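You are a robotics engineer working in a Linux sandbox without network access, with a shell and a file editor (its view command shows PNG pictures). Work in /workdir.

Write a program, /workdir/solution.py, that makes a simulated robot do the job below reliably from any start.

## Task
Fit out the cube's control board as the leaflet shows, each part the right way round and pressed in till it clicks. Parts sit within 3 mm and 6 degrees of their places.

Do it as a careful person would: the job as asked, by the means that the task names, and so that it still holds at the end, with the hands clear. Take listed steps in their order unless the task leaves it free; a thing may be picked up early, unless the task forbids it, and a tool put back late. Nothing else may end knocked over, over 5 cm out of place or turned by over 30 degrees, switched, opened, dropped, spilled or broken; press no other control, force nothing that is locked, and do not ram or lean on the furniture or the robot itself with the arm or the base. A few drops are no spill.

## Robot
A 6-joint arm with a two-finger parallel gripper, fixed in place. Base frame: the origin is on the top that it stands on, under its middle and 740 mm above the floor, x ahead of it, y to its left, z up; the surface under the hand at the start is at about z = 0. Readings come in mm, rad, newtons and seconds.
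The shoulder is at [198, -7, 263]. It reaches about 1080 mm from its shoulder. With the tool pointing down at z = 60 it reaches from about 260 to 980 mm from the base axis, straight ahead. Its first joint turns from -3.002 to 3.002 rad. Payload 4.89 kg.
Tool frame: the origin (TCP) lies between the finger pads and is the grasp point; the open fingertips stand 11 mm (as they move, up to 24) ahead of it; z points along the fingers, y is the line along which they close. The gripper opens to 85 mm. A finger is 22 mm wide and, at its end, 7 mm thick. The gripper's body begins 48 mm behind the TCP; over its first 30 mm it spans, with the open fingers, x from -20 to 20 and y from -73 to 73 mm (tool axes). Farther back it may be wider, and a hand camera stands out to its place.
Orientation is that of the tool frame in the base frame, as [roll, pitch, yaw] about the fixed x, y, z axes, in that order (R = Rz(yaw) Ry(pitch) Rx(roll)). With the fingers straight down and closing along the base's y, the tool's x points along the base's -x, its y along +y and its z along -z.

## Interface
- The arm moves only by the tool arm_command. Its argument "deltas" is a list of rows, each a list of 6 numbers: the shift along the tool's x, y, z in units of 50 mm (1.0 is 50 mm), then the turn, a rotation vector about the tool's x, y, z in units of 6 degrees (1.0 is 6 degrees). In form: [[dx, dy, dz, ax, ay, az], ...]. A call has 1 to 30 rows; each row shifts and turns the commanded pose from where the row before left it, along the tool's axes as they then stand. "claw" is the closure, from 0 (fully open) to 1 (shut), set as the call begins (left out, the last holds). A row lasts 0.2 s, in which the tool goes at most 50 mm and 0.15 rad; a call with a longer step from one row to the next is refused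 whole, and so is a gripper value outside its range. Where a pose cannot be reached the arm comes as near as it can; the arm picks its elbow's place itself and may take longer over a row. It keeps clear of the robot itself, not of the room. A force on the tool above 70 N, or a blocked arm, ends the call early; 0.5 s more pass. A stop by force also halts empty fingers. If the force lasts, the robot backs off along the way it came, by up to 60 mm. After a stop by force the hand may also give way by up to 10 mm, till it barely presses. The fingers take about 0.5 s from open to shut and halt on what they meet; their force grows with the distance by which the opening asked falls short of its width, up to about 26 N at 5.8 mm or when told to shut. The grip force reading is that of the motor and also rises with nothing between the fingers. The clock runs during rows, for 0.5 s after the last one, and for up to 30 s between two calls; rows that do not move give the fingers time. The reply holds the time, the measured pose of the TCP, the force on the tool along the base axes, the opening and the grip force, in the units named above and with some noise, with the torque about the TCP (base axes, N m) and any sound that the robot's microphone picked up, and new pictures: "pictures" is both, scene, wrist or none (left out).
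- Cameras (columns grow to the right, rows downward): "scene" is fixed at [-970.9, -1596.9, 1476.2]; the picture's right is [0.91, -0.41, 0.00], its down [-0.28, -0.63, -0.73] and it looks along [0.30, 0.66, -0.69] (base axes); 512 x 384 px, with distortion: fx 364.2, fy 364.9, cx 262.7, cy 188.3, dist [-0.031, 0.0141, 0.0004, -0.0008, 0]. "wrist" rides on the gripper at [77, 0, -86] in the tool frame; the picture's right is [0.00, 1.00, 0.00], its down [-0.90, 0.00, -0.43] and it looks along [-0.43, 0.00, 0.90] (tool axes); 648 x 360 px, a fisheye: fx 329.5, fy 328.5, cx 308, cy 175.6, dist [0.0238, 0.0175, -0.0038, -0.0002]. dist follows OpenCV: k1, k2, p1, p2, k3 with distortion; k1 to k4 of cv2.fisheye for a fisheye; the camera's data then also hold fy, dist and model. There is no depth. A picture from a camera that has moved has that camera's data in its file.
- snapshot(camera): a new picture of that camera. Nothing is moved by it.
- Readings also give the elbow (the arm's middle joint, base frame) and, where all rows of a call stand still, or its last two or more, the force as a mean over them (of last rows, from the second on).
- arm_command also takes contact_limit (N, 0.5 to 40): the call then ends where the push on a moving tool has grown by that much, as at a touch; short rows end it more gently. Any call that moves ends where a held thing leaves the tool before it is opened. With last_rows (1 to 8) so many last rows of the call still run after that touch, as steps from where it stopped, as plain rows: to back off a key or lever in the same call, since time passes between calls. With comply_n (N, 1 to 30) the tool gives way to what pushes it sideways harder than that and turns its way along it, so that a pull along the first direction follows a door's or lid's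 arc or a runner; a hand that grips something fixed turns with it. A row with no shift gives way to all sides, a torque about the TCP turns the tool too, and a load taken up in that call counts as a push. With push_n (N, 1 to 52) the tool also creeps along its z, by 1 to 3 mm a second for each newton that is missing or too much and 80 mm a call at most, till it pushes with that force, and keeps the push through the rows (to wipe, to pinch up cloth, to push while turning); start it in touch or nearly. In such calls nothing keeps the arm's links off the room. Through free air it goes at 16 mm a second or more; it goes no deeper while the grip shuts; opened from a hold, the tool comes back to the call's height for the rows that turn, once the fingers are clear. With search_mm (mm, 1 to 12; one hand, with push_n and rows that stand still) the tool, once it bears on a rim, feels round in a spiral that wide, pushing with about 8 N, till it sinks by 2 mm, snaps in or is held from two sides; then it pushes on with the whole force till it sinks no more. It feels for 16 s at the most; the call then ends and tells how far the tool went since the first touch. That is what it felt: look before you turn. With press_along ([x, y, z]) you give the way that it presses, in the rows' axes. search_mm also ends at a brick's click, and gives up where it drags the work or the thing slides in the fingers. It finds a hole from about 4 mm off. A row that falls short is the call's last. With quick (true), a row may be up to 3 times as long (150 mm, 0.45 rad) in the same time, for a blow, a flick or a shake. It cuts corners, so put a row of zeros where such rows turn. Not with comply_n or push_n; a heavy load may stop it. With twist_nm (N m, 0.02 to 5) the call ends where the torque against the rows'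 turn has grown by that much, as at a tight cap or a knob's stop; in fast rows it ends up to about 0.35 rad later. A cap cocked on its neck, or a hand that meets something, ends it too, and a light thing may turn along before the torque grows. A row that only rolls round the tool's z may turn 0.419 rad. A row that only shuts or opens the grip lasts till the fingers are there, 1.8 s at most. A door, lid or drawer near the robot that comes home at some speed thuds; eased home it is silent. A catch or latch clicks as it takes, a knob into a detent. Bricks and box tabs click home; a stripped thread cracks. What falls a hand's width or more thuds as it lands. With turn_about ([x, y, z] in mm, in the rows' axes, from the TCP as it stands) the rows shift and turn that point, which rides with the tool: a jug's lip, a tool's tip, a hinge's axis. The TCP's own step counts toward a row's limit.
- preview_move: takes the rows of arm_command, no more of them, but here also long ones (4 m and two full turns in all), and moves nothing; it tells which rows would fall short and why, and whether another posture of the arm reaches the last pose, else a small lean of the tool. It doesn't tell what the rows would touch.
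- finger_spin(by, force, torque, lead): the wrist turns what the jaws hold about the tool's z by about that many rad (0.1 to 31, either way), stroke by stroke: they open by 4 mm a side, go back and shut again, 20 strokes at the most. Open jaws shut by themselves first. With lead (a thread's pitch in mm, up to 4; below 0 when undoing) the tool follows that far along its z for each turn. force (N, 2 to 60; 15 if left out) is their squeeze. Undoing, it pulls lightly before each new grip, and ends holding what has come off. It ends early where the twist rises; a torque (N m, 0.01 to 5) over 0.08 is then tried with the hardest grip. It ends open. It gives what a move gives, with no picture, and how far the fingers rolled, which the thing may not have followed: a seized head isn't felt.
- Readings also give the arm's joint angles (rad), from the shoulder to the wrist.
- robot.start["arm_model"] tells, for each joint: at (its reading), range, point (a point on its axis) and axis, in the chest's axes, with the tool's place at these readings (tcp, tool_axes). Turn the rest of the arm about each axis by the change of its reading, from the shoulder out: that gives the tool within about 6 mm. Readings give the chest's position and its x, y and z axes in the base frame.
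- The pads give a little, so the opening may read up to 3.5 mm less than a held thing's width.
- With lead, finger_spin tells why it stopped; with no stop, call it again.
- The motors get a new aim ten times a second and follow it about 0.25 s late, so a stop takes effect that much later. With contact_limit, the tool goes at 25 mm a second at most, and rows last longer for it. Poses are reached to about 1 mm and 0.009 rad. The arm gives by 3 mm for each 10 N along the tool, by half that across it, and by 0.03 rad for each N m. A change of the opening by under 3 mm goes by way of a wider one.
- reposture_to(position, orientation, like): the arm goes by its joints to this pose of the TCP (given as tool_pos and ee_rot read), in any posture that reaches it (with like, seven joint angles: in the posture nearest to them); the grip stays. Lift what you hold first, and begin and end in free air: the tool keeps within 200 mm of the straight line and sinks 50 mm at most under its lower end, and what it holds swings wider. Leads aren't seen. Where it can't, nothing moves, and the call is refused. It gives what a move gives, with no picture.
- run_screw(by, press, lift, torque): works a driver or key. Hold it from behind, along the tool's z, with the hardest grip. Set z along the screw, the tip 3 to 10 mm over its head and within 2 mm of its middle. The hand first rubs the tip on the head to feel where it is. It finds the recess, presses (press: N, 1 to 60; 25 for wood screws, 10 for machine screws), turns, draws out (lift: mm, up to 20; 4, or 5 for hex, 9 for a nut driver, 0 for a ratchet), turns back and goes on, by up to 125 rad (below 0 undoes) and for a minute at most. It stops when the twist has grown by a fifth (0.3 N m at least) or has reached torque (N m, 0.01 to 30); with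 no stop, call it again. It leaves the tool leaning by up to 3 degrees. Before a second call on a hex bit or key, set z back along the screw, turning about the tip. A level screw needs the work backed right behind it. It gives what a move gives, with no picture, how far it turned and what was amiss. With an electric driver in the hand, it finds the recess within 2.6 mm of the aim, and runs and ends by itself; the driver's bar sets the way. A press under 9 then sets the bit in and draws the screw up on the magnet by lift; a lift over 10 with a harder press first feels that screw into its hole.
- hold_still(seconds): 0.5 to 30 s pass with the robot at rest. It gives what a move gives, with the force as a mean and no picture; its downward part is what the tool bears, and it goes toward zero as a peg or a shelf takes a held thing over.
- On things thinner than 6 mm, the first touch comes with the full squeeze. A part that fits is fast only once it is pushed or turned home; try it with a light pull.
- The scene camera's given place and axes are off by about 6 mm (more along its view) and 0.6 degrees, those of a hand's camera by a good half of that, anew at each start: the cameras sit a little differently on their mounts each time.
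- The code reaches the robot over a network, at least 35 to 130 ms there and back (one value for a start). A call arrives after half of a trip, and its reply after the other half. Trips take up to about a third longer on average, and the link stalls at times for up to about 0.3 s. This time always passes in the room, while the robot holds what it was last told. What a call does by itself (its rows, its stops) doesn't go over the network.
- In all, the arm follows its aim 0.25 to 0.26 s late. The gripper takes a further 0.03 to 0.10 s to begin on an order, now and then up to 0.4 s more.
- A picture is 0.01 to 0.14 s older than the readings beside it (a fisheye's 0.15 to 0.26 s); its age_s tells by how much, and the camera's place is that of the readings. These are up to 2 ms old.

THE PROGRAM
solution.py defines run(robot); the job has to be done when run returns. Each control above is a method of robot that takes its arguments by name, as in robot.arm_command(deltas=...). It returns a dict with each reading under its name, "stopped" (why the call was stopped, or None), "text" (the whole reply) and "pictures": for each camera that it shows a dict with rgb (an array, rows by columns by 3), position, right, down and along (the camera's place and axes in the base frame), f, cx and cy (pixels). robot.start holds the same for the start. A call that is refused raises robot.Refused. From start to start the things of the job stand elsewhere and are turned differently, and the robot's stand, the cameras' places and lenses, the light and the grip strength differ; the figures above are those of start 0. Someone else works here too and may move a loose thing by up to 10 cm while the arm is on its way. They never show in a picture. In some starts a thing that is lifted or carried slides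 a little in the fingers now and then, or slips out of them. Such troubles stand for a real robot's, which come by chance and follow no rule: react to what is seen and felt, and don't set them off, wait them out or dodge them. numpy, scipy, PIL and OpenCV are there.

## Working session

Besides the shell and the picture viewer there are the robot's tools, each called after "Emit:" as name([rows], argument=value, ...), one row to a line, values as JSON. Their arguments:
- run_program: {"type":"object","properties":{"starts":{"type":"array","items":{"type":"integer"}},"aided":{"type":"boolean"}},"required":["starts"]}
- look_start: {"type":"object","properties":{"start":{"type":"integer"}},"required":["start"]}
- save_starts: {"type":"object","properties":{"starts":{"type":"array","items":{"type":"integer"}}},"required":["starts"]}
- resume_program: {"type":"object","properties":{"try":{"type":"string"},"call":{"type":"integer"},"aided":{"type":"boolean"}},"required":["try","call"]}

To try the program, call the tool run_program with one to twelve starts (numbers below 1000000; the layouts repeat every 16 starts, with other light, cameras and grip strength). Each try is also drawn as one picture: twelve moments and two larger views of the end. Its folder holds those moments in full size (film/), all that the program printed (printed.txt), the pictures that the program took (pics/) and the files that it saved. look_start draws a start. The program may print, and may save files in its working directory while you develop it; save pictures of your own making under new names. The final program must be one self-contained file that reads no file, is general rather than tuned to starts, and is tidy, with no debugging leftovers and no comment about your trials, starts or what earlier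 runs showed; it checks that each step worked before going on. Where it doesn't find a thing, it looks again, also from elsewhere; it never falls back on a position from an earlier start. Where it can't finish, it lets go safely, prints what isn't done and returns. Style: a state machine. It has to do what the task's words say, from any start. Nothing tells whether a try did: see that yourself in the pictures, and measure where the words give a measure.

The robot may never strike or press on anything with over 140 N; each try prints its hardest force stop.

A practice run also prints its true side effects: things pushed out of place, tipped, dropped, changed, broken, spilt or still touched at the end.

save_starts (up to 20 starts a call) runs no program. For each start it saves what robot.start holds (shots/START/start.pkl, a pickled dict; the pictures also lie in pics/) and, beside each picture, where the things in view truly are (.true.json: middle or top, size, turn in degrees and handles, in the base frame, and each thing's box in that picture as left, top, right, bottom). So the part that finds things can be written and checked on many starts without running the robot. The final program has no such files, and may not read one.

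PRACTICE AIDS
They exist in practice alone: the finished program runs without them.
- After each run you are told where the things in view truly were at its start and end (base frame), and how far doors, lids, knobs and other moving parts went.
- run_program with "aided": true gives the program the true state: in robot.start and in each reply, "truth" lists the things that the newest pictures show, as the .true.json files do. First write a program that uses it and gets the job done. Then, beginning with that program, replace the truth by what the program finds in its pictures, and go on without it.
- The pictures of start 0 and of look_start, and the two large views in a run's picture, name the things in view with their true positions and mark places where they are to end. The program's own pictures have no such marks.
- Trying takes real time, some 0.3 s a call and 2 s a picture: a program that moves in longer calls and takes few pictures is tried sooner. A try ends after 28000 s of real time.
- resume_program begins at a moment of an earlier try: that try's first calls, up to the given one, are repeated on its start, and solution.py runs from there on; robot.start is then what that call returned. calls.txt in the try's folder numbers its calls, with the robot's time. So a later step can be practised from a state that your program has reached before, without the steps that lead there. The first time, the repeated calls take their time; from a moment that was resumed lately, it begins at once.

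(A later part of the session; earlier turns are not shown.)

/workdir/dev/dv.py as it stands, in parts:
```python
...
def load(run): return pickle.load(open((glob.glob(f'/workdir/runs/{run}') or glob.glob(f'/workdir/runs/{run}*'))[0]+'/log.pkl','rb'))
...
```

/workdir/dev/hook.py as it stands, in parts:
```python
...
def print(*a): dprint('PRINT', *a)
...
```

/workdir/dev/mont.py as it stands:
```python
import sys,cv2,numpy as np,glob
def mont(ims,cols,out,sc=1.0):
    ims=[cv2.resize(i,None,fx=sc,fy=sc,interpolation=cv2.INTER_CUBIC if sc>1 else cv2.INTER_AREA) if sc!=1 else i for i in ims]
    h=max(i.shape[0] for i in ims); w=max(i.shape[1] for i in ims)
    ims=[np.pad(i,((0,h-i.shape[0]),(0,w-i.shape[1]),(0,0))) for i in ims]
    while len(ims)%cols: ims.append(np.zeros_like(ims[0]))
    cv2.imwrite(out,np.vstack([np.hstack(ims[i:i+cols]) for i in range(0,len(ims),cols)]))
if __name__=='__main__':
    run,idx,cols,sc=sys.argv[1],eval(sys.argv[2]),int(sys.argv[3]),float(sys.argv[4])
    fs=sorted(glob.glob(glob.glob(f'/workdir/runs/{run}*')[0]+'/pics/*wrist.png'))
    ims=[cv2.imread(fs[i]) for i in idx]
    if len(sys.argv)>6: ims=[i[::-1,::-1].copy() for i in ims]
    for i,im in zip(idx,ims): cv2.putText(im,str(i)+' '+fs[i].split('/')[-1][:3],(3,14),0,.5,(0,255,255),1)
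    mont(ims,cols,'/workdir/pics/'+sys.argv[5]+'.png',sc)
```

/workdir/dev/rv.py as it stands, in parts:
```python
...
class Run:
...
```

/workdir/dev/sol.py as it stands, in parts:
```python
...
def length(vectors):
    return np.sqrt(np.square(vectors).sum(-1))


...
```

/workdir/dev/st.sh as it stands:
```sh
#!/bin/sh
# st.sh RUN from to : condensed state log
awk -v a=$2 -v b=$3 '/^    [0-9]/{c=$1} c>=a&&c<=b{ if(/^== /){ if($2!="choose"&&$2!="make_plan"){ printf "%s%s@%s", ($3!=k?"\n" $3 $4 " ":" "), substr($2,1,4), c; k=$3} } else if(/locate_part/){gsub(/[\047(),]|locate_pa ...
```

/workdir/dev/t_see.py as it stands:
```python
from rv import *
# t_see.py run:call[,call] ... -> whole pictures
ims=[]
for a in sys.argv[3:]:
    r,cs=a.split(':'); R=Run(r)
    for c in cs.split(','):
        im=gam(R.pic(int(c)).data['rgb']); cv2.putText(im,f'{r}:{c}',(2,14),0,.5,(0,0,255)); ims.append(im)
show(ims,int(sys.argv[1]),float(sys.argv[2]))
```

```bash
cd /workdir && cat src/50_finding.py
```

```text
# ------------------------------------------------------------------------------ finding things

Place = namedtuple('Place', 'kind x y')
PLACES = [Place(kind, *place) for kind in KINDS for place in kind.places]


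@dataclass(eq=False)
class Part:
    """A loose part as it was seen: how far its pose may be off, how well it fitted and what area it explained."""
    kind: Kind
    pose: np.ndarray
    doubt: float = 0.
    quality: float = 1.
    area: float = 0.
    jammed: bool = False

    @property
    def middle(self):
        return apply(self.pose, self.kind.shape.middle)

    def gap(self, point):
        return self.kind.shape.gaps(apply(inverse(self.pose), point))


class Scene:
    """What is known about where things are."""

    def __init__(self):
        self.table = self.board = self.holder = self.leaflet = None
        self.loose, self.false_leads, self.filled = [], [], set()

    def socket_pose(self, place, board=None):
        return (self.board if board is None else board) @ shifted(place.x, place.y, BOARD_TOP)

    def seated_pose(self, place):
        return self.socket_pose(place) @ shifted(z=place.kind.seat)

    def things(self, without=None):
        """Shape, pose and doubt of everything on the table."""
        things = [(BOARD, self.board, 0), (HOLDER, self.holder, .3), (LEAFLET, self.leaflet, 4)]
        things += [(part.kind.shape, part.pose, part.doubt) for part in self.loose if part is not without]
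        things += [(place.kind.shape, self.seated_pose(place), .3) for place in self.filled if place is not without]
        return [thing for thing in things if thing[1] is not None]

    def on_table(self, points, margin=0.):
        inside = (abs(apply(inverse(self.table), points)[..., :2]) < TABLE_SIZE / 2 - margin).all(-1)
        return inside & (STAND.gaps(points * (1, 1, 0) + 84 * UP) > -10)

    def in_sight(self, picture, points):
        """Whether a picture shows these points of the table from well above, with no leaflet before them."""
        lines = picture.eye - points
        seen = picture.shows(points) & self.on_table(points, -10) & (lines[..., 2] > .55 * length(lines))
        if self.leaflet is not None:
            eye, ends = apply(inverse(self.leaflet), picture.eye), apply(inverse(self.leaflet), points)
            crossing = eye + (ends - eye) * eye[1] / (eye[1] - ends[..., 1:2])
            seen &= (eye[1] * ends[..., 1] > 0) | (LEAFLET.gaps(crossing) > 12)
        return seen

    def room_round(self, part):
        return min([40] + [other.gap(part.middle) for other in self.loose if other is not part])

    def vacant(self, kind):
        return [place for place in PLACES if place.kind is kind and place not in self.filled]

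    def missing(self, kind):
        return max(len(self.vacant(kind)) - sum(part.kind is kind for part in self.loose), 0)

    def beside(self, pose, shape, point):
        """How far a point lies outside the outline of the board or the holder."""
        return np.inf if pose is None else (abs(apply(inverse(pose), point)[:2]) - shape.high[0, :2]).max()

    def on_board(self, point, margin=0.):
        return self.beside(self.board, BOARD, point) < margin

    def lies_free(self, found, part):
        """Whether a part was clearly found on the bare table, with nothing that it could lean on."""
        points = apply(found.pose, part.kind.points)
        return found.quality > .35 and points[:, 2].min() < 1 and all(
            shape.gaps(apply(inverse(pose), points)).min() > 1.5 for shape, pose, _ in self.things(part) if shape is not LEAFLET)

    def socket_holding(self, part):
        """The vacant place in whose socket a part stands, if there is one."""
        for place in self.vacant(part.kind):
            depth = part.pose[2, 3] - self.seated_pose(place)[2, 3]
            if depth < part.kind.travel - 1.5 and same_pose(part.kind, part.pose, shifted(z=depth) @ self.seated_pose(place), 2.5, 12):
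                return place

    def levels(self, point):
        """The heights of the surfaces that a part near this point may rest on."""
        levels, covered = [], False
        for pose, shape, tops in ((self.holder, HOLDER, [HOLDER_TOP]), (self.board, BOARD, [BOARD_TOP, BOARD_TOP + 8])):
            outside = self.beside(pose, shape, point)
            levels += tops * int(outside < 8)
            covered |= outside < -12
        return levels if covered else [0.] + levels

    def explained(self, patch, without=None):
        """How well each pixel of a patch fits the table or one of the known things."""
        result = patch.like('table')
        for shape, pose, doubt in self.things(without):
            offset = patch.axes @ (apply(pose, shape.middle) - patch.eye)
            if length(offset[:2]) > 1.42 * (patch.slopes[-1] * offset[2] + shape.radius):
                continue
            faces, depth = patch.render(shape, pose)
            solids = np.where(patch.eye[2] + depth * patch.rays[..., 2] > -3, faces // 3, -1)
            spread = np.ones((int(2 * (doubt + 1) / patch.step + 2 * patch.softness) | 1,) * 2)
            if shape not in (BOARD, HOLDER, LEAFLET):
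                result = np.maximum(result, cv2.dilate((solids >= 0).astype(F32), spread) * F32(.7))
                continue
            for paint in {solid.paint for solid in shape.solids}:
                painted = np.array([solid.paint == paint for solid in shape.solids] + [False], F32)
                like = patch.like_board() if paint == 'green' else patch.like(paint)
                result = np.maximum(result, cv2.dilate(painted[solids], spread) * like)
        return result


def best_placement(evidence, points, rectangles, yaws):
    """Where a pattern of rectangles (value, width, depth, x, y) best fits a map, and how well (1 at most)."""
    step = points[0, 1, 0] - points[0, 0, 0]
    reach = int(max(np.hypot(abs(x) + w / 2, abs(y) + d / 2) for _, w, d, x, y in rectangles) / step) + 1
    along = np.arange(-reach, reach + 1) * step
    pattern = np.zeros((len(along),) * 2, F32)
    for value, width, depth, x, y in rectangles:
        cover = np.outer(*(np.clip((size / 2 - abs(along - at)) / step + .5, 0, 1) for size, at in ((depth, y), (width, x))))
        pattern += cover * (value - pattern)
    best = (-1, None)
    for yaw in yaws:
        kernel = cv2.warpAffine(pattern, cv2.getRotationMatrix2D((reach, reach), -float(yaw), 1), pattern.shape)
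        _, score, _, (column, row) = cv2.minMaxLoc(cv2.filter2D(evidence.astype(F32), -1, kernel, borderType=cv2.BORDER_CONSTANT))
        if score > best[0]:
            best = (score, flat_pose(*points[row, column, :2], yaw))
    return best[1], best[0] / abs(pattern).sum()


def square(middle, reach, step, z):
    return grid(*(np.arange(-reach, reach + 1, step) + at for at in middle[:2]), z)


def find_table(data):
    """The table's pose in a picture of the fixed camera, with its y axis toward the wall."""
    points = square((0, 0), 1600, 10, 0)
    seen = (points - data['position']) @ np.c_[data['right'], data['down'], data['along']]
    slopes = seen[..., :2] / np.maximum(seen[..., 2:], 1)
    stretch = np.polyval([data['dist'][1], data['dist'][0], 1], length(slopes) ** 2)[..., None]
    pixels = slopes * stretch * (data['f'], data['fy']) + (data['cx'], data['cy'])
    colours = cv2.remap(blur(data['rgb'], .8), pixels.astype(F32), None, cv2.INTER_LINEAR) + 3.
    blueness = np.log(colours[..., 2] / colours[..., 0])
    blue = np.clip((blueness - .04) / .14, 0, 1) * (blueness < 1.1) * (colours[..., 1] > colours[..., 0])
    pose, score = best_placement(blue, points, [(-1, *TABLE_SIZE + 120, 0, 0), (1, *TABLE_SIZE, 0, 0)], range(180))
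    if score > .3:
        return pose @ turned('z', 0 if pose[:3, 1] @ pose[:3, 3] > 0 else 180)


BOARD_PATTERN = [(-1, 330, 210, 0, 0), (1, 290, 170, 0, 0)] + [
    (-2, *(high - low)[:2] + 1, *(high + low)[:2] / 2) for low, high in zip(BOARD.low[2:], BOARD.high[2:])]


def find_board(picture, near=None):
    """The board's rough pose in one picture, by its green and the pattern of its sockets, and how well it fits."""
    def search(points, yaws):
        colours, valid = picture.sample(points)
        red, blue, _ = shade_of(colours)
        return best_placement((2 * np.clip(-np.maximum(red, blue) / .1, 0, 1) - 1) * valid, points, BOARD_PATTERN, yaws)

    if near is None:
        near = search(square(picture.eye, 600, 4, BOARD_TOP + 3), range(0, 360, 3))[0]
    return search(square(near[:3, 3], 230, 1.5, BOARD_TOP + 3), yaw_of(near) + np.arange(-3, 3.1, .5))


def table_map(scene, pictures, z, paint):
    """A map of the table at height z: -1 where a picture shows bare table, else how like the paint it looks."""
    points = square(scene.table[:3, 3], 730, 3, z)
    bare, painted, looks = np.zeros((3, *points.shape[:2]), F32)
    for picture in pictures:
        colours, valid = picture.sample(points)
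        valid *= length(points - picture.eye) < 2 * picture.eye[2]
        bare = np.maximum(bare, likeness(colours, 'table') * valid)
        painted += likeness(colours, paint) * valid
        looks += valid
    return np.where(bare > .5, -1, painted / np.maximum(looks, 1)) * scene.on_table(points, 15), points


def find_leaflet(scene, pictures):
    evidence, points = table_map(scene, pictures, 0, 'white')
    pattern = [(-1, 470, 125, 0, 37.5), (.4, 420, 180, 0, 90), (1.5, 420, 40, 0, 20)]
    pose, score = best_placement(evidence, points, pattern, yaw_of(scene.table) + np.arange(-40, 40.1))
    if score > .3:
        return pose @ LEAFLET_LEAN


def find_holder(scene, pictures):
    evidence, points = table_map(scene, pictures, HOLDER_TOP, 'tray')
    pose, score = best_placement(evidence, points, [(-.7, 148, 156, 0, 0), (1, 128, 136, 0, 0)], range(0, 180, 3))
    if score > .3:
        return pose


def misfit(shape, pose, patches):
    """How much of the patches' texture the shape leaves unexplained."""
    errors = [length(patch.image - patch.imitate(patch.render(shape, pose)[0])) for patch in patches]
    return sum((np.log1p((error / 12) ** 2) * patch.valid).sum() * patch.step ** 2 for error, patch in zip(errors, patches))


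def fit_holder(rough, picture):
    """The holder's exact pose; its pockets tell which way round it is."""
    patches = [Patch(picture, apply(rough, HOLDER.middle), HOLDER.radius + 10, .6)]
    poses = [refine(HOLDER, rough @ turned('z', yaw), patches, (9, 9, 0, 0, 0, 5), slacks=(3, 3, 2, 2, 1, .5, .5))
             for yaw in range(0, 360, 90)]
    return min(poses, key=lambda pose: misfit(HOLDER, pose, patches))


def landmark(scene, place, board):
    """What stands at a place of the board: the part if it is in, else its socket."""
    pose = scene.socket_pose(place, board)
    return (place.kind.shape, pose @ shifted(z=place.kind.seat)) if place in scene.filled else (place.kind.socket, pose)


def slide_on_green(picture, shape, pose):
    """The pose, up to 7 mm aside, in which a shape best matches what stands out from the board's green."""
    middle = apply(pose, shape.middle)
    patch = Patch(picture, middle, shape.radius + 9, .4)
    paints = np.array([PAINTS[solid.paint][0] for solid in shape.solids + BOARD.solids[:1]], F32)
    solids, reach, centre = patch.render(shape, pose)[0] // 3, 17, patch.size // 2
    pattern = blur((paints @ GREENNESS)[solids], patch.softness)[reach:-reach, reach:-reach]
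    column, row = cv2.minMaxLoc(cv2.matchTemplate(patch.image @ GREENNESS, pattern, cv2.TM_CCOEFF_NORMED))[3]
    return shifted(*patch.on_level(centre + row - reach, centre + column - reach, middle[2]) - middle) @ pose


def sight_landmarks(scene, picture, board, rough, most=19, hidden=None):
    """The nearest landmarks in view, as rows of (point on the board, pixel, how clearly it shows)."""
    rows, eye = [], picture.eye
    for shape, pose in sorted((landmark(scene, place, board) for place in PLACES), key=lambda mark: length(mark[1][:3, 3] - eye)):
        line = apply(pose, shape.middle) - eye
        covered = hidden and length(unit(line) - unit(hidden.middle - eye)) < (
            hidden.kind.shape.radius / length(hidden.middle - eye) + .6 * shape.radius / length(line))
        if len(rows) == most or covered or unit(line)[2] > (-.5 if len(rows) > 3 else -.35) or picture.shows(apply(pose, shape.corners)).mean() < .9:
            continue
        found = slide_on_green(picture, shape, pose) if rough else pose
        patch, axes = fine_patch(picture, shape, found), np.eye(4)
        axes[:3, :3] = patch.axes.T
        found = refine(shape, found, [patch], (4, 4, 0, 0, 0, 0), axes, (.8, .4, .2, .15))
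        rows.append((*apply(inverse(board) @ pose, shape.middle), *picture.project(apply(found, shape.middle)),
                     patch.clarity(shape, found)))
    return np.reshape(rows, (-1, 6))


LENS_PLAY = np.array([4, 4, 4, .5, .5, .5, .3, .4, .4, .05])


def solve_board(pictures, sightings, board, calibrate=False):
    """The board's pose that fits the sightings, and the share of them that agree. May set the lens too."""
    def errors(values):
        return np.vstack([picture.project(apply(flat_pose(*values[:3]), rows[:, :3]), values[3:] if calibrate else None) - rows[:, 3:5]
                          for picture, rows in zip(pictures, sightings)])

    lens = pictures[0].lens if calibrate else []
    values = least_squares(lambda v: np.r_[errors(v).ravel(), .5 * v[3:] / LENS_PLAY[:len(lens)]],
                           np.r_[board[:2, 3], yaw_of(board), lens], loss='soft_l1', f_scale=.4).x
    lens[:] = values[3:]
    agreeing = (length(errors(values)) < 1.8) & (np.vstack(sightings)[:, 5] > .6)
    return flat_pose(*values[:3]), agreeing.sum() / max(len(agreeing), 3)


def calibrate_lens(scene, pictures):
    """Sets the lens by close pictures of the board. Returns the board's exact pose, or None if they don't agree."""
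    boards, lens, share = [find_board(picture, scene.board)[0] for picture in pictures], pictures[0].lens, 0
    for _ in range(8):
        sightings = [sight_landmarks(scene, picture, board, rough=share < .9) for picture, board in zip(pictures, boards)]
        if sum(map(len, sightings)) < 12:
            break
        before = lens.copy()
        board, share = solve_board(pictures, sightings, boards[-1], calibrate=True)
        if share > .85 and abs(lens - before).max() < .1:
            return board
        boards = [board] * len(pictures)
    lens[:] = 0


def track_board(scene, picture, board, hidden=None, rough=False):
    """The exact pose of a board that is about here, or None if the picture doesn't show it so."""
    for roughly in (True, True, False) if rough else (False,):
        sightings = sight_landmarks(scene, picture, board, roughly, 19 if rough else 8, hidden)
        if len(sightings) < 2:
            return None
        board, share = solve_board([picture], [sightings], board)
    return board if share > .6 else None


class Evidence:
    """For each paint, how much each pixel of a patch speaks for it rather than for what is known to be there."""

    def __init__(self, patch, ground):
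        self.patch, self.ground, self.maps = patch, ground, {}

    def map(self, paint):
        if paint not in self.maps:
            self.maps[paint] = (self.patch.like(paint) - .8 * self.ground - .15) * self.patch.valid
        return self.maps[paint]

    def masks(self, shape, pose):
        solids = self.patch.render(shape, pose)[0] // 3
        return {paint: np.array([solid.paint == paint for solid in shape.solids] + [False], F32)[solids]
                for paint in {solid.paint for solid in shape.solids}}

    def judge(self, shape, pose):
        """The area (mm2) that the shape explains, and how well it fits, from below 0 to about 0.8."""
        masks = self.masks(shape, pose)
        inside = sum(masks.values())
        near, far = (cv2.dilate(inside, np.ones((int(3 * self.patch.softness + mm / self.patch.step) | 1,) * 2)) for mm in (1, 7))
        rim = (far - near) * self.patch.valid
        spill = (np.maximum(self.map(shape.solids[0].paint), 0) * rim).sum() / max(rim.sum(), 1)
        total = sum((mask * self.map(paint)).sum() for paint, mask in masks.items())
        return total * self.patch.step ** 2, total / max((inside * (self.patch.valid + 1) / 2).sum(), 1) - spill

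    def slide(self, shape, pose):
        """The best score that the shape gets when slid about on its level, and the pose that gets it."""
        masks = self.masks(shape, pose)
        left, top, width, height = cv2.boundingRect((sum(masks.values()) > 0).astype(np.uint8))
        scores = sum(cv2.matchTemplate(self.map(paint), mask[top:top + height, left:left + width], cv2.TM_CCORR)
                     for paint, mask in masks.items())
        _, score, _, (column, row) = cv2.minMaxLoc(scores)
        middle, centre = apply(pose, shape.middle), self.patch.size // 2
        pixel = np.clip((centre + row - top, centre + column - left), 0, self.patch.size - 1)
        return score, shifted(*self.patch.on_level(*pixel, middle[2]) - middle) @ pose


ON_LEVEL, ANYHOW = (4, 4, 0, 0, 0, 10), (4, 4, 3, 12, 12, 12)


def same_pose(kind, a, b, distance, degrees):
    apart = length(apply(a, kind.shape.middle) - apply(b, kind.shape.middle))
    if kind.body.round:
        return apart < distance and a[:3, 2] @ b[:3, 2] > np.cos(np.radians(degrees))
    return apart < distance and min(angle_between(a @ turn, b) for turn in kind.turns) < degrees


def doubt_from(picture, point):
    return (length(point - picture.eye) / 250) ** 2


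def distinct(kind, poses, count, distance, degrees):
    kept = []
    for pose in poses:
        if len(kept) < count and not any(same_pose(kind, pose, other, distance, degrees) for other in kept):
            kept.append(pose)
    return kept


def best_few(kind, trials, count):
    return distinct(kind, [pose for _, pose in sorted(trials, key=lambda trial: -trial[0])], count, 5, 35)


def guess_poses(scene, kind, picture, point, reach, count, without=None, fineness=18):
    """The best few different ways in which a part of this kind could rest on a level near a point."""
    patch = Patch(picture, point, kind.shape.radius + reach, kind.shape.radius / fineness)
    evidence, trials = Evidence(patch, scene.explained(patch, without)), []
    for level, rest in itertools.product(scene.levels(point), kind.rests):
        x, y, _ = patch.on_level(patch.size // 2, patch.size // 2, level + apply(rest, kind.shape.middle)[2])
        yaws = np.arange(0, 360 / len(kind.turns) if abs(rest[2, 2]) > .99 else 360, 270 / fineness)
        trials += [evidence.slide(kind.shape, shifted(x, y, level) @ turned('z', yaw) @ rest) for yaw in yaws]
    return best_few(kind, trials, count)


def guess_tumbled(scene, part, point, pictures, count):
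    """The best few poses near a point, at any height and tilt, by pictures from several sides."""
    shape, trials = part.kind.shape, []
    patches = [Patch(picture, point, shape.radius + 14, shape.radius / 16) for picture in pictures]
    evidences = [Evidence(patch, scene.explained(patch, part)) for patch in patches]
    eyes = np.array([patch.eye for patch in patches])
    for turn in Rotation.from_quat(np.random.default_rng(0).normal(size=(1000, 4))).as_rotvec():
        pose = twisted(point, turn) @ shifted(*-shape.middle)
        scores, poses = zip(*(evidence.slide(shape, pose) for evidence in evidences))
        rays = apply_each(np.array(poses), shape.middle[None]) - eyes[:, None]
        across = np.eye(3) - rays.swapaxes(1, 2) @ rays / length(rays)[..., None] ** 2
        middle = np.linalg.solve(across.sum(0) + 1e-3 * np.eye(3), (across @ eyes[..., None]).sum(0)[:, 0] + 1e-3 * point)
        agreement = np.maximum(1 - length((across @ (eyes - middle)[..., None])[..., 0]) / shape.radius, 0)
        trials.append((agreement @ scores, shifted(*middle - point) @ pose))
    return best_few(part.kind, trials, count)


def best_match(scene, kind, pictures, poses, without=None, play=ON_LEVEL):
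    """Fits each of the poses to the pictures and returns the one that explains them best."""
    shape, middle = kind.shape, apply(poses[0], kind.shape.middle)
    patches = [Patch(picture, middle, shape.radius + 8, max(length(middle - picture.eye) / 750, shape.radius / 100))
               for picture in pictures]
    evidences = [Evidence(patch, scene.explained(patch, without)) for patch in patches]
    matches = []
    for pose in poses:
        for _ in range(1 if play is ON_LEVEL else 3):
            pose = refine(shape, pose, patches, play)
        areas, qualities = zip(*(evidence.judge(shape, pose) for evidence in evidences))
        matches.append(Part(kind, pose, doubt_from(pictures[-1], middle), np.mean(qualities), np.mean(areas)))
    return max(matches, key=lambda match: match.area * (1 + .12 * min(match.pose[2, 2], 0)) - .6 * misfit(shape, match.pose, patches) / len(patches))


RELAY_PRINT = [(-.5, 18, 10, 0, 0), (1, 13.8, 2.6, 0, 2)] + [  # the maker's name, and under it four words
    (1, width, 2.6, x, -2.3) for width, x in ((3.6, -6.3), (2.2, -1.8), (3.6, 2.8), (2.4, 6.8))]


def relay_lead(pose, picture):
    """How much the print on an upright relay speaks for this pose rather than for the reverse."""
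    points = square((0, 0), 12, .2, RELAY.crown[2])
    top = (abs(points[..., :2]) < (9, 6)).all(-1).astype(F32)
    colours, valid = picture.sample(apply(pose, points))
    ink = (colours - local_mean(colours, top, 14)).sum(-1) * top * valid
    return np.subtract(*(best_placement(ink, points, RELAY_PRINT, [yaw])[1] for yaw in (0, 180)))


def regulator_lead(pose, picture):
    """How much the long and the short row of solder on an upright regulator speak for this pose rather than for the reverse."""
    patch, lead = fine_patch(picture, REGULATOR.shape, pose), 0
    faces, depth = patch.render(REGULATOR.shape, pose)
    x, y, _ = np.moveaxis(apply(inverse(pose), patch.eye + patch.rays * depth[..., None]), -1, 0)
    top = cv2.erode((faces == 2) * patch.valid, np.ones((int(2.5 / patch.step) | 1,) * 2))
    specks = length(patch.image - local_mean(patch.image, top * (abs(abs(x) - 9) > 1), 1.5 / patch.step))
    for side in (-1, 1):
        on_row, beside = (top * (low <= abs(x - 9 * side)) * (abs(x - 9 * side) < high) for low, high in ((0, .7), (1.5, 3)))
        middle, plain = ((specks * mask).sum() / (mask.sum() + 1) for mask in (on_row * (abs(y) < 11), beside))
        ends = on_row * (abs(abs(y) - 15) < 2.3)
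        lead -= side * ((specks - (middle + plain) / 2) * ends).sum() * patch.step ** 2 * max(middle - plain, 0) / (middle ** 2 + 25)
    return lead


def locate_part(scene, part, pictures):
    """How a part really lies, by close pictures of where it is thought to be."""
    kind = part.kind
    guesses = guess_poses(scene, kind, pictures[-1], part.middle, 12, 3, part)
    if len(pictures) > 1:
        guesses = guess_poses(scene, kind, pictures[-2], part.middle, 12, 2, part) + guesses
    found = best_match(scene, kind, pictures, distinct(kind, guesses, 5, 3, 20), part)
    found = best_match(scene, kind, pictures, [found.pose, found.pose @ turned('z', 180)], part)
    if len(pictures) > 1 and not scene.lies_free(found, part):
        guesses = guess_tumbled(scene, part, found.middle, pictures, 5) + [found.pose, part.pose]
        tumbled = best_match(scene, kind, pictures, distinct(kind, guesses, 7, 2, 12), part, ANYHOW)
        tumbled = best_match(scene, kind, pictures, [tumbled.pose, tumbled.pose @ turned('z', 180)], part, ANYHOW)
        if not same_pose(kind, tumbled.pose, found.pose, 1, 5):
            found = tumbled
    lead = {RELAY: relay_lead, REGULATOR: regulator_lead}.get(kind)
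    if lead and found.pose[2, 2] > .8 and sum(lead(found.pose, picture) for picture in pictures) < 0:
        found.pose = found.pose @ turned('z', 180)
    found.pose = min((found.pose @ turn for turn in kind.turns), key=lambda pose: angle_between(pose, part.pose))
    return found


def between_pads(kind, held):
    """A part's pose in the tool frame once the fingers have squared and centred it."""
    centre = apply(held, kind.shape.corners[0].mean(0))
    closing = unit(held[1, :3] * (1, 1, 0)) if kind.body.round else held[1, :3].round()
    return twisted(centre * (1, 0, 1), np.cross(held[:3, :3] @ closing, (0, 1, 0))) @ shifted(*-centre) @ held


def slide_in_hand(kind, held, picture):
    """How far a part has slid down in the fingers since it was held like this; it can't be seen from straight above."""
    pose = picture.tool @ held
    patches = [fine_patch(picture, kind.shape, pose)]
    slides = np.arange(0, 7.1, .5) if patches[0].axes[2, 2] > -.9 else [0]
    return min(slides, key=lambda slide: misfit(kind.shape, shifted(z=-slide) @ pose, patches) * (1 + .035 * slide))


def stands_in_socket(scene, place, picture):
    shape, expected = place.kind.shape, shifted(z=2) @ scene.seated_pose(place)
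    patch = fine_patch(picture, shape, expected)
    pose = refine(shape, expected, [patch], (.5, .5, 2, 0, 0, 0))
    return misfit(shape, pose, [patch]) < misfit(place.kind.socket, scene.socket_pose(place), [patch])


def still_there(scene, part, picture, within):
    """Whether a picture shows the part this near to where it was."""
    shape = part.kind.shape
    patch = Patch(picture, part.middle, shape.radius + 6, shape.radius / 25)
    evidence = Evidence(patch, scene.explained(patch, part))
    pose = evidence.slide(shape, part.pose)[1]
    return evidence.judge(shape, pose)[1] > -.1 and length(np.cross((pose - part.pose)[:3, 3], patch.axes[2])) < within


def recheck_parts(scene, picture, but=None):
    """Forgets the loose parts that a picture shows to be gone, and refits those that it shows better than before."""
    for part in list(scene.loose):
        kind, doubt = part.kind, doubt_from(picture, part.middle)
        if part is but or doubt > 4 or scene.in_sight(picture, apply(part.pose, kind.shape.corners[0])).mean() < .8:
            continue
        if doubt < .5 * part.doubt or not still_there(scene, part, picture, 2 + doubt + part.doubt):
            found = best_match(scene, kind, [picture], guess_poses(scene, kind, picture, part.middle, 8, 2, part, 12), part)
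            part.pose, part.doubt, part.quality, part.area = found.pose, doubt, found.quality, found.area
        if part.quality < .2 or not scene.vacant(kind):
            scene.loose.remove(part)


def spot_parts(scene, picture, lost=None):
    """Adds the parts that a picture shows where nothing was known to be. Anything strange may be the lost kind of part."""
    def matches(kind, looks, count):
        width = kind.shape.radius / 2.2 / patch.step
        density = blur(looks * strange, width)
        peaks = np.argwhere((density == cv2.dilate(density, np.ones((int(3 * width) | 1,) * 2))) & (density > .17))
        points = [patch.on_level(*peak, 10) for peak in sorted(peaks, key=lambda peak: -density[tuple(peak)])]
        points = [point for point in points if scene.in_sight(picture, point) and (kind is lost or not scene.on_board(point))]
        return [best_match(scene, kind, [picture], guess_poses(scene, kind, picture, point, 14, 2, fineness=10)) for point in points[:count]]

    def admit(part, least):
        rivals = [other for other in scene.loose if min(part.gap(other.middle), other.gap(part.middle)) < 2 + part.doubt]
        if part.quality > least and all(other.area < part.area for other in rivals):
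            scene.loose = [other for other in scene.loose if other not in rivals] + [part]

    height = picture.eye[2]
    patch = Patch(picture, picture.eye * (1, 1, 0) + 10 * UP, 1.5 * height, height / 220)
    strange = ((scene.explained(patch) < .4) * patch.valid).astype(np.uint8)
    _, blobs = cv2.connectedComponents(cv2.morphologyEx(strange, cv2.MORPH_OPEN, np.ones((3, 3))))
    sizes = np.bincount(blobs.ravel()) * patch.step ** 2
    strange = ((sizes > 90) & (sizes < 9000))[blobs] & (blobs > 0)
    found = []
    for kind in KINDS:
        found += matches(kind, np.maximum(patch.like(kind.body.paint), patch.like('charcoal') * (kind is DISPLAY)), 2 * len(scene.vacant(kind)))
    for part in sorted(found, key=lambda part: -part.area):
        admit(part, .3)
    if lost and scene.missing(lost) and height < 400:
        for part in matches(lost, np.max([patch.like(solid.paint) for solid in lost.shape.solids], 0), 3):
            if scene.missing(lost) and all(length(part.middle - point) > 15 for point in scene.false_leads):
                admit(part, .04)
```

```bash
cd /workdir/dev && python t_see.py 2 1 017_start15:15,21,23,24 && grep -n "locate_part\|^plan\|SETBACK" ../runs/017_start15/dev.txt | sed -n 1,3p >/dev/null; sh st.sh 017_start15 20 85 | cut -c1-900
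```

```text
(0,'processor') look@20 { [107.6 -205.3 14.7] -145.5 75 q -0.43 1} !look the processor is not where it was! reco@21 sear@21 sear@22 sear@23 sear@24 sear@25 sear@26 sear@29 sear@31 sear@32 sear@33 sear@36 sear@39 sear@40 sear@41 sear@42 sear@44 sear@45 sear@46 sear@48 sear@49 sear@51 sear@53 sear@55 sear@57 sear@60 sear@63 sear@65 sear@66 sear@68 sear@70 sear@72 sear@75 sear@78 sear@81 sear@83 !search no processor is to be seen! reco@83
(1,'gyro') sear@83 sear@84 sear@85
```

View /workdir/dev/pics/a.png

```text
The path /workdir/dev/pics/a.png does not exist. Please provide a valid path.
```

```bash
cd /workdir/dev && cat dv.py; ls -la ../pics/a.png
```

```text
import os,sys,pickle,glob,time,json
os.system('cat /workdir/src/*.py > /workdir/dev/sol.py')
sys.dont_write_bytecode=True
from sol import *
import sol
from mont import mont
np.set_printoptions(precision=2,suppress=True,linewidth=170)
def load(run): return pickle.load(open((glob.glob(f'/workdir/runs/{run}') or glob.glob(f'/workdir/runs/{run}*'))[0]+'/log.pkl','rb'))
def gam(im,g=.7): return (255*(np.clip(im,0,255)/255.)**g).astype(np.uint8)[...,::-1].copy()
def toolof(o):
    T=shifted(*o['tool_pos']); T[:3,:3]=Rotation.from_euler('xyz',o['ee_rot']).as_matrix(); return T
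def pic(o,lens): return Picture(o['pictures']['wrist'],lens,toolof(o),np.delete(o['joint angles'],2),o['grip_width'])
def overlay(shape,pose,p,size=240,text=''):
    lab,_=p.render(shape,pose); im=gam(p.image*(.6+.4*p.valid[...,None]))
    im=cv2.resize(im,(size,size),interpolation=cv2.INTER_CUBIC)
    q=object.__new__(Patch); q.__dict__.update(p.__dict__); q.size=size; q.focal=p.focal*size/p.size; q.slopes=((np.arange(size)-(size-1)/2)/q.focal).astype(F32); lab,_=q.render(shape,pose)
    e=(lab!=np.roll(lab,1,0))|(lab!=np.roll(lab,1,1)); im[e]=im[e]//2+np.array((127,0,127),np.uint8)
    cv2.putText(im,text,(2,12),0,.42,(0,0,0)); return im
def show(ims,cols,sc=1.): mont(ims,cols,'/workdir/pics/a.png',sc)
def fitdims(fn,P,patches,its=7,h=.2,prior=.02,name=''):
    """fn(**P)->(shape,[pose per patch])"""
    keys=list(P); x=np.array([P[k] for k in keys],float); x0=x.copy()
    for it in range(its):
        H=np.zeros((len(x),len(x))); g=np.zeros(len(x))
        for i,p in enumerate(patches):
            def ren(x):
                m,T=fn(**dict(zip(keys,x))); return m,p.render(m,T[i] if isinstance(T,list) else T)[0]
            m,lab=ren(x); N=3*len(m.solids)+1; fg=lab>=0; sig=p.softness
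            w=(blur(fg.astype(F32),sig)<.03)*p.valid+F32(1e-5); bg=blur(p.image*w[...,None],1.3/p.step)/blur(w,1.3/p.step)[...,None]
            n=np.maximum(np.bincount(lab.ravel()+1,p.valid.ravel(),N),1)[:,None]
            mean=lambda a: np.stack([np.bincount(lab.ravel()+1,(a[...,k]*p.valid).ravel(),N) for k in range(3)],1)/n
            col=mean(p.image).astype(F32); pred=lambda l: np.where((l>=0)[...,None],col[l+1],bg)
            for _ in range(3): col=np.clip(col+mean(p.image-blur(pred(lab),sig)),0,400).astype(F32)
            ex=(.6 if it<its//2 else .1)/p.step
            pr=blur(pred(lab),np.hypot(ex,sig)); r=blur(p.image,ex)-pr
            G=blur((np.gradient(pr,axis=0)**2+np.gradient(pr,axis=1)**2).sum(2),3*sig)/p.step**2
            w=np.sqrt(p.valid/(G+15**2)/(1+(r*r).sum(2)/(G*.5+200)))[...,None]*p.step
            J=np.array([(blur(pred(ren(x+h*e)[1])-pred(ren(x-h*e)[1]),np.hypot(ex,sig))*w/(2*h))[::2,::2].ravel() for e in np.eye(len(x))])
            H+=4*J@J.T; g+=4*J@(r*w)[::2,::2].ravel()
        x+=np.clip(1.2*np.linalg.solve(H+np.eye(len(x))*(prior+.3),g-prior*(x-x0)),-1,1)
    P=dict(zip(keys,x)); print(name,' '.join(f'{k}={v:.2f}' for k,v in P.items()),flush=True); return P
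LENS0=np.array([0.53,-.85,1.76,-0.77,0.33,0.53,0,0,0,0])
NAMES={'black processor module':PROCESSOR,'green regulator module':REGULATOR,'purple gyro module':GYRO,'blue radio module':RADIO,'white display module':DISPLAY,'red driver module':DRIVER,'yellow fuse':FUSE,'green terminal block':GREEN_BLOCK,'orange terminal block':ORANGE_BLOCK,'teal relay':RELAY,'grey knob':KNOB}
def truepose(t):
    k=NAMES[t['name']]; m=k.shape.middle.copy()
    if k in (GREEN_BLOCK,ORANGE_BLOCK): m[1]=-1
    T=shifted(*t['centre'])@turned('z',t['yaw'])@turned('x',t['tilt'])@shifted(*-m)
    z=apply(T,k.shape.corners)[...,2].min()
    if abs(z)<1.2: T[2,3]-=z
    return k,T
-rw-r--r-- 1 agent agent 1108769 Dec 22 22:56 ../pics/a.png
```

View /workdir/pics/a.png

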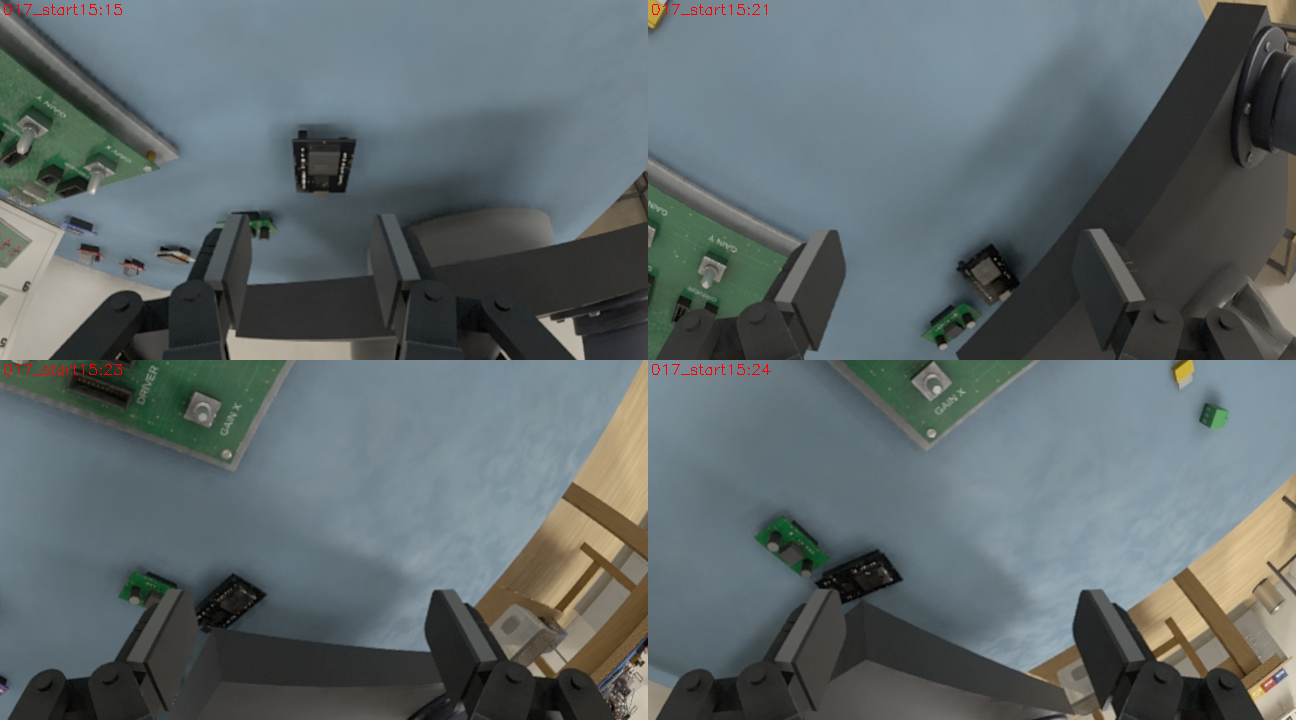

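```bash
cd /workdir && awk '/^    [0-9]/{c=$1} c>=345&&c<=380' runs/017_start15/dev.txt | cut -c1-170
```

```text
    345 1359.7 10 L6 [382.7, -592.7, 40.7] [-0.1, -0.8, 0.4] w 34.0    
    346 1361.1 4 L3 [383.7, -592.9, 35.8] [0.0, -0.8, -0.1] w 34.0    
    347 1362.3 2  [383.1, -593.5, 36.1] [-0.03, -0.18, -0.08] w 20.2    
    348 1363.8 4  [383.3, -593.5, 89.7] [-0.2, 0.3, -0.2] w 20.2    
== carry (14, 'relay') call 348 cpu 272
    349 1371.0 30  [312.2, -501.9, 88.5] [-0.14, 0.05, -0.42] w 20.2 PIC   
   slide_in_hand 0.0
   track_board [-0.2, -0.3, 0.0, 0.0, 0.0, 0.0]
== insert (14, 'relay') call 349 cpu 273
    350 1373.5 5 L6 [311.9, -501.5, 65.1] [0.2, 0.6, -0.2] w 20.2    
    351 1376.8 15 L8 [311.6, -501.3, 55.9] [0.0, -0.2, -0.4] w 20.2  stopped in row 14  
== release (14, 'relay') call 351 cpu 273
    352 1378.1 2  [311.6, -501.4, 56.9] [0.07, -0.36, -0.1] w 26.7    
    353 1379.7 5  [311.2, -501.9, 88.0] [0.22, 0.05, 0.25] w 26.7 PIC   
   stands_in_socket True
== press (14, 'relay') call 353 cpu 273
    354 1381.3 1  [312.4, -502.2, 78.3] [0.2, 0.2, -0.3] w 0.0    
    355 1382.2 1 L6 [311.4, -501.3, 75.5] [0.9, 0.4, 0.1] w 0.0    
    356 1384.4 11 L3 [311.3, -501.3, 69.9] [0.5, 0.6, 0.4] w 0.0  stopped in row 7:  
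    357 1386.7 9 L12 [311.4, -501.4, 66.5] [-0.4, 0.2, 1.0] w 0.0  stopped in row 8: snap 
    358 1387.7 2  [312.4, -501.9, 78.0] [0.2, -0.3, -0.4] w 0.0    
PRINT The relay is in.
== choose (14, 'relay') call 358 cpu 273
== look (15, 'orange block') call 358 cpu 273
    359 1391.0 12  [239.9, -696.5, 88.2] [0.08, -0.86, -0.26] w 85.3 PIC   
   locate_part ([228.8, -696.5, 22.0], 6.9, 'tilt', 0, 'q', 0.7, 1)
== look (15, 'orange block') call 359 cpu 275
    360 1397.1 21  [220.8, -689.6, 88.2] [-0.15, -0.17, 0.08] w 85.3 PIC   
   locate_part ([229.7, -696.7, 23.4], 7.5, 'tilt', 1, 'q', 0.71, 2)
== look (15, 'orange block') call 360 cpu 281
    361 1407.3 16  [224.4, -705.6, 89.2] [-0.27, -0.19, -0.05] w 85.3 PIC   
   locate_part ([229.7, -696.7, 23.3], 7.3, 'tilt', 1, 'q', 0.71, 3)
== make_plan (15, 'orange block') call 361 cpu 289
plan direct 0.6 flip 1 lean 1.0 1.0 w 11.9 h 12.5 open 25.9 18.9 way 3 3
== pick (15, 'orange block') call 361 cpu 289
    362 1420.0 21  [228.2, -691.9, 89.2] [0.09, -0.24, 0.11] w 25.6 PIC   
   locate_part ([229.7, -696.7, 23.3], 7.5, 'tilt', 1, 'q', 0.71, 4)
    363 1433.6 8 L6 [228.5, -691.9, 52.4] [1.0, 0.4, 0.3] w 25.6    
    364 1435.0 4 L3 [228.6, -692.1, 49.1] [0.7, -0.1, -0.6] w 25.6    
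    365 1436.3 2  [228.8, -692.2, 48.1] [0.01, 0.18, -0.02] w 11.9    
    366 1437.7 4  [228.6, -691.4, 89.5] [0.8, 0.6, -2.1] w 11.9    
== carry (15, 'orange block') call 366 cpu 300
    367 1444.3 26  [320.8, -452.6, 90.1] [-0.99, -5.98, 2.29] w 12.7 PIC  pop 
   slide_in_hand 0.0
   track_board None
    368 1447.1 5  [302.4, -430.1, 137.9] [-0.46, 0.49, -1.66] w 12.3 PIC   
   track_board [0.0, -0.6, 0.0, 0.0, 0.0, 0.4]
    369 1450.9 5  [321.2, -450.3, 91.6] [-0.32, 3.48, 8.74] w 12.3 PIC   
   slide_in_hand 0.0
== insert (15, 'orange block') call 369 cpu 305
    370 1452.3 6 L6 [320.9, -450.6, 91.1] [1.0, -0.4, -1.3] w 11.9  stopped in row 2:  
SETBACK insert the hand met something on its way down
PRINT insert: the hand met something on its way down
== recover (15, 'orange block') call 370 cpu 305
    371 1453.3 2  [320.7, -450.5, 91.3] [-0.25, 0.35, -1.65] w 11.9    
    372 1454.4 2  [320.7, -450.5, 91.6] [-1.1, 0.2, -0.3] w 11.9    
== set_down (15, 'orange block') call 372 cpu 305
    373 1461.1 26  [110.8, -635.4, 88.9] [-0.6, -0.2, -2.1] w 11.9    
    374 1463.9 9 L6 [110.0, -634.9, 48.3] [0.0, 0.0, -1.2] w 11.9  stopped in row 9:  
SETBACK set_down the hand met something on its way down
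PRINT set_down: the hand met something on its way down
== recover (15, 'orange block') call 374 cpu 306
    375 1464.9 2  [110.0, -635.0, 48.7] [0.06, 0.45, -1.05] w 11.9    
    376 1466.3 4  [111.1, -635.2, 88.2] [-0.6, 0.5, -2.1] w 11.9    
== set_down (15, 'orange block') call 376 cpu 306
    377 1468.1 1  [109.7, -636.1, 88.3] [-0.1, 0.2, -1.4] w 11.9    
    378 1470.9 9 L6 [110.5, -635.4, 48.2] [0.1, 0.2, -1.5] w 11.9  stopped in row 9:  
SETBACK set_down the hand met something on its way down
PRINT set_down: the hand met something on its way down
== recover (15, 'orange block') call 378 cpu 307
    379 1471.9 2  [110.4, -635.6, 48.0] [-0.22, -0.22, -0.55] w 11.9    
    380 1473.4 4  [109.6, -635.3, 87.7] [-0.4, 0.2, -2.2] w 11.9    
== set_down (15, 'orange block') call 380 cpu 307
```

```bash
cd /workdir/dev && python t_see.py 2 1 017_start15:361,362,367,368
```

```text
(no output)
```

View /workdir/pics/a.png

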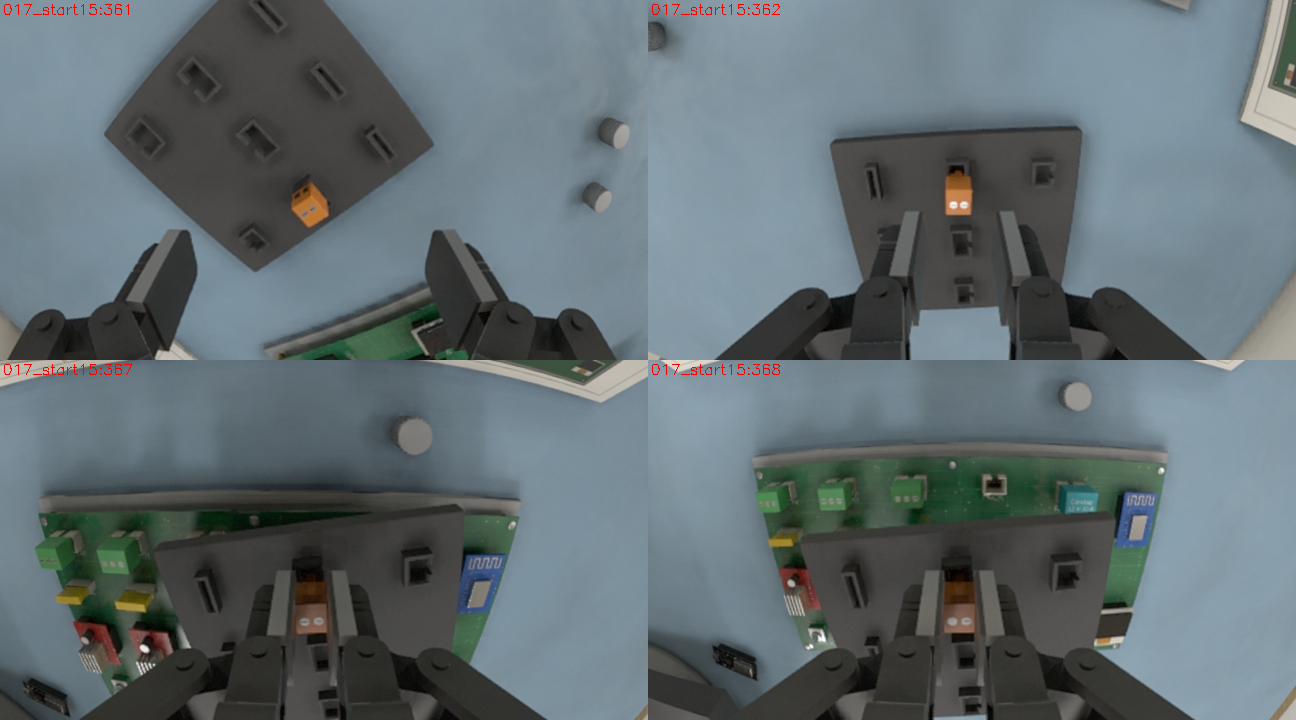

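```bash
cd /workdir/dev && cat > t_truth.py <<'E'
from rv import *
# t_truth.py run word : changes of the true places of things with that word
R=Run(sys.argv[1]); seen=[]
for i,o in enumerate(R.L):
    for t in o.get('truth',[]):
        if sys.argv[2] in t['name'] and not any(length(np.subtract(t['centre'],c))<2 for c in seen):
            seen.append(t['centre']); print(i,t['name'],t['centre'],t['yaw'],t['tilt'])
E
python t_truth.py 017_start15 orange; python t_truth.py 017_start15 holder;  python t_truth.py 017_start15 relay; python t_truth.py 017_start15 knob; python - <<'E'
import json
T=json.load(open('truth.json')); print(type(T), list(T)[:3])
for k,v in T.items():
    print(k,[ (t['name'],t['centre']) for t in v if 'hold' in t['name'] or 'tray' in t['name']])
E
```

```text
1 orange terminal block [230.0, -697.0, 23.0] 7.0 0
366 orange terminal block [230.0, -696.0, 65.0] 7.0 0
367 orange terminal block [316.0, -453.0, 65.0] -86.0 2
368 orange terminal block [298.0, -430.0, 113.0] -90.0 2
369 orange terminal block [315.0, -450.0, 67.0] -90.0 11
373 orange terminal block [111.0, -641.0, 64.0] 0.0 10
374 orange terminal block [110.0, -640.0, 23.0] 0.0 10
380 orange terminal block [109.0, -641.0, 63.0] 0.0 11
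383 orange terminal block [110.0, -642.0, 23.0] 0.0 13
388 orange terminal block [111.0, -643.0, 64.0] 0.0 13
451 orange terminal block [108.0, -644.0, 24.0] 1.0 21
9 connector holder [237.0, -735.0, 9.0] -79.0 0
366 connector holder [237.0, -734.0, 48.0] -79.0 4
368 connector holder [258.0, -433.0, 97.0] -176.0 2
425 connector holder [111.0, -684.0, 9.0] -87.0 0
0 teal relay [383.0, -594.0, 13.0] 88.0 0
348 teal relay [382.0, -594.0, 67.0] 89.0 1
349 teal relay [313.0, -502.0, 66.0] -90.0 1
350 teal relay [312.0, -502.0, 42.0] -90.0 0
351 teal relay [312.0, -501.0, 33.0] -90.0 1
357 teal relay [312.0, -502.0, 30.0] -90.0 1
479 teal relay [315.0, -476.0, 29.0] 91.0 103
529 teal relay [314.0, -475.0, 64.0] 91.0 103
530 teal relay [312.0, -489.0, 72.0] -83.0 28
531 teal relay [313.0, -495.0, 66.0] -88.0 1
532 teal relay [314.0, -495.0, 41.0] -88.0 1
533 teal relay [314.0, -495.0, 34.0] -88.0 0
539 teal relay [314.0, -495.0, 29.0] -89.0 0
0 grey knob [374.0, -503.0, 8.0] 13.0 0
7 grey knob [51.0, -580.0, 8.0] -70.0 0
11 grey knob [30.0, -626.0, 8.0] -26.0 0
426 grey knob [192.0, -308.0, 35.0] -84.0 0
430 grey knob [51.0, -580.0, 58.0] -79.0 0
449 grey knob [30.0, -625.0, 59.0] -39.0 1
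450 grey knob [178.0, -426.0, 62.0] -155.0 1
461 grey knob [192.0, -353.0, 35.0] 160.0 0
479 grey knob [191.0, -350.0, 35.0] 161.0 0
<class 'dict'> ['0', '1', '2']
0 [('holder', [265.0, -747.0, 9.0])]
1 [('holder', [285.0, 118.0, 9.0])]
2 []
3 []
4 []
5 []
6 []
7 [('holder', [296.0, -79.0, 9.0])]
8 []
9 []
10 [('holder', [265.0, -647.0, 9.0])]
11 []
12 []
13 [('holder', [716.0, -341.0, 9.0])]
14 []
15 []
```

```bash
cd /workdir; grep -h "^lens" runs/017_start*/dev.txt | sed 's/.*holder/holder/'
```

```text
holder [265.0, -747.4, -0.0, -0.0, 0.0, -89.9] n 19 missing []
holder [285.9, 116.4, 0.0, 0.0, 0.0, -91.5] n 18 missing ['gyro']
holder [717.5, -339.9, 0.0, -0.0, 0.0, -45.0] n 19 missing []
holder [264.1, -746.8, 0.0, 0.0, -0.0, -89.9] n 19 missing []
holder [238.4, -734.9, 0.0, -0.0, 0.0, -79.4] n 20 missing []
holder [714.3, -340.2, 0.0, -0.0, -0.0, -45.1] n 21 missing []
holder [717.0, -339.8, 0.0, -0.0, 0.0, -45.1] n 19 missing []
holder [266.2, -696.9, 0.0, -0.0, 0.0, -90.1] n 19 missing []
holder [295.8, -80.8, 0.0, 0.0, 0.0, -134.6] n 19 missing []
holder [646.6, -268.7, 0.0, -0.0, 0.0, -45.1] n 19 missing []
```

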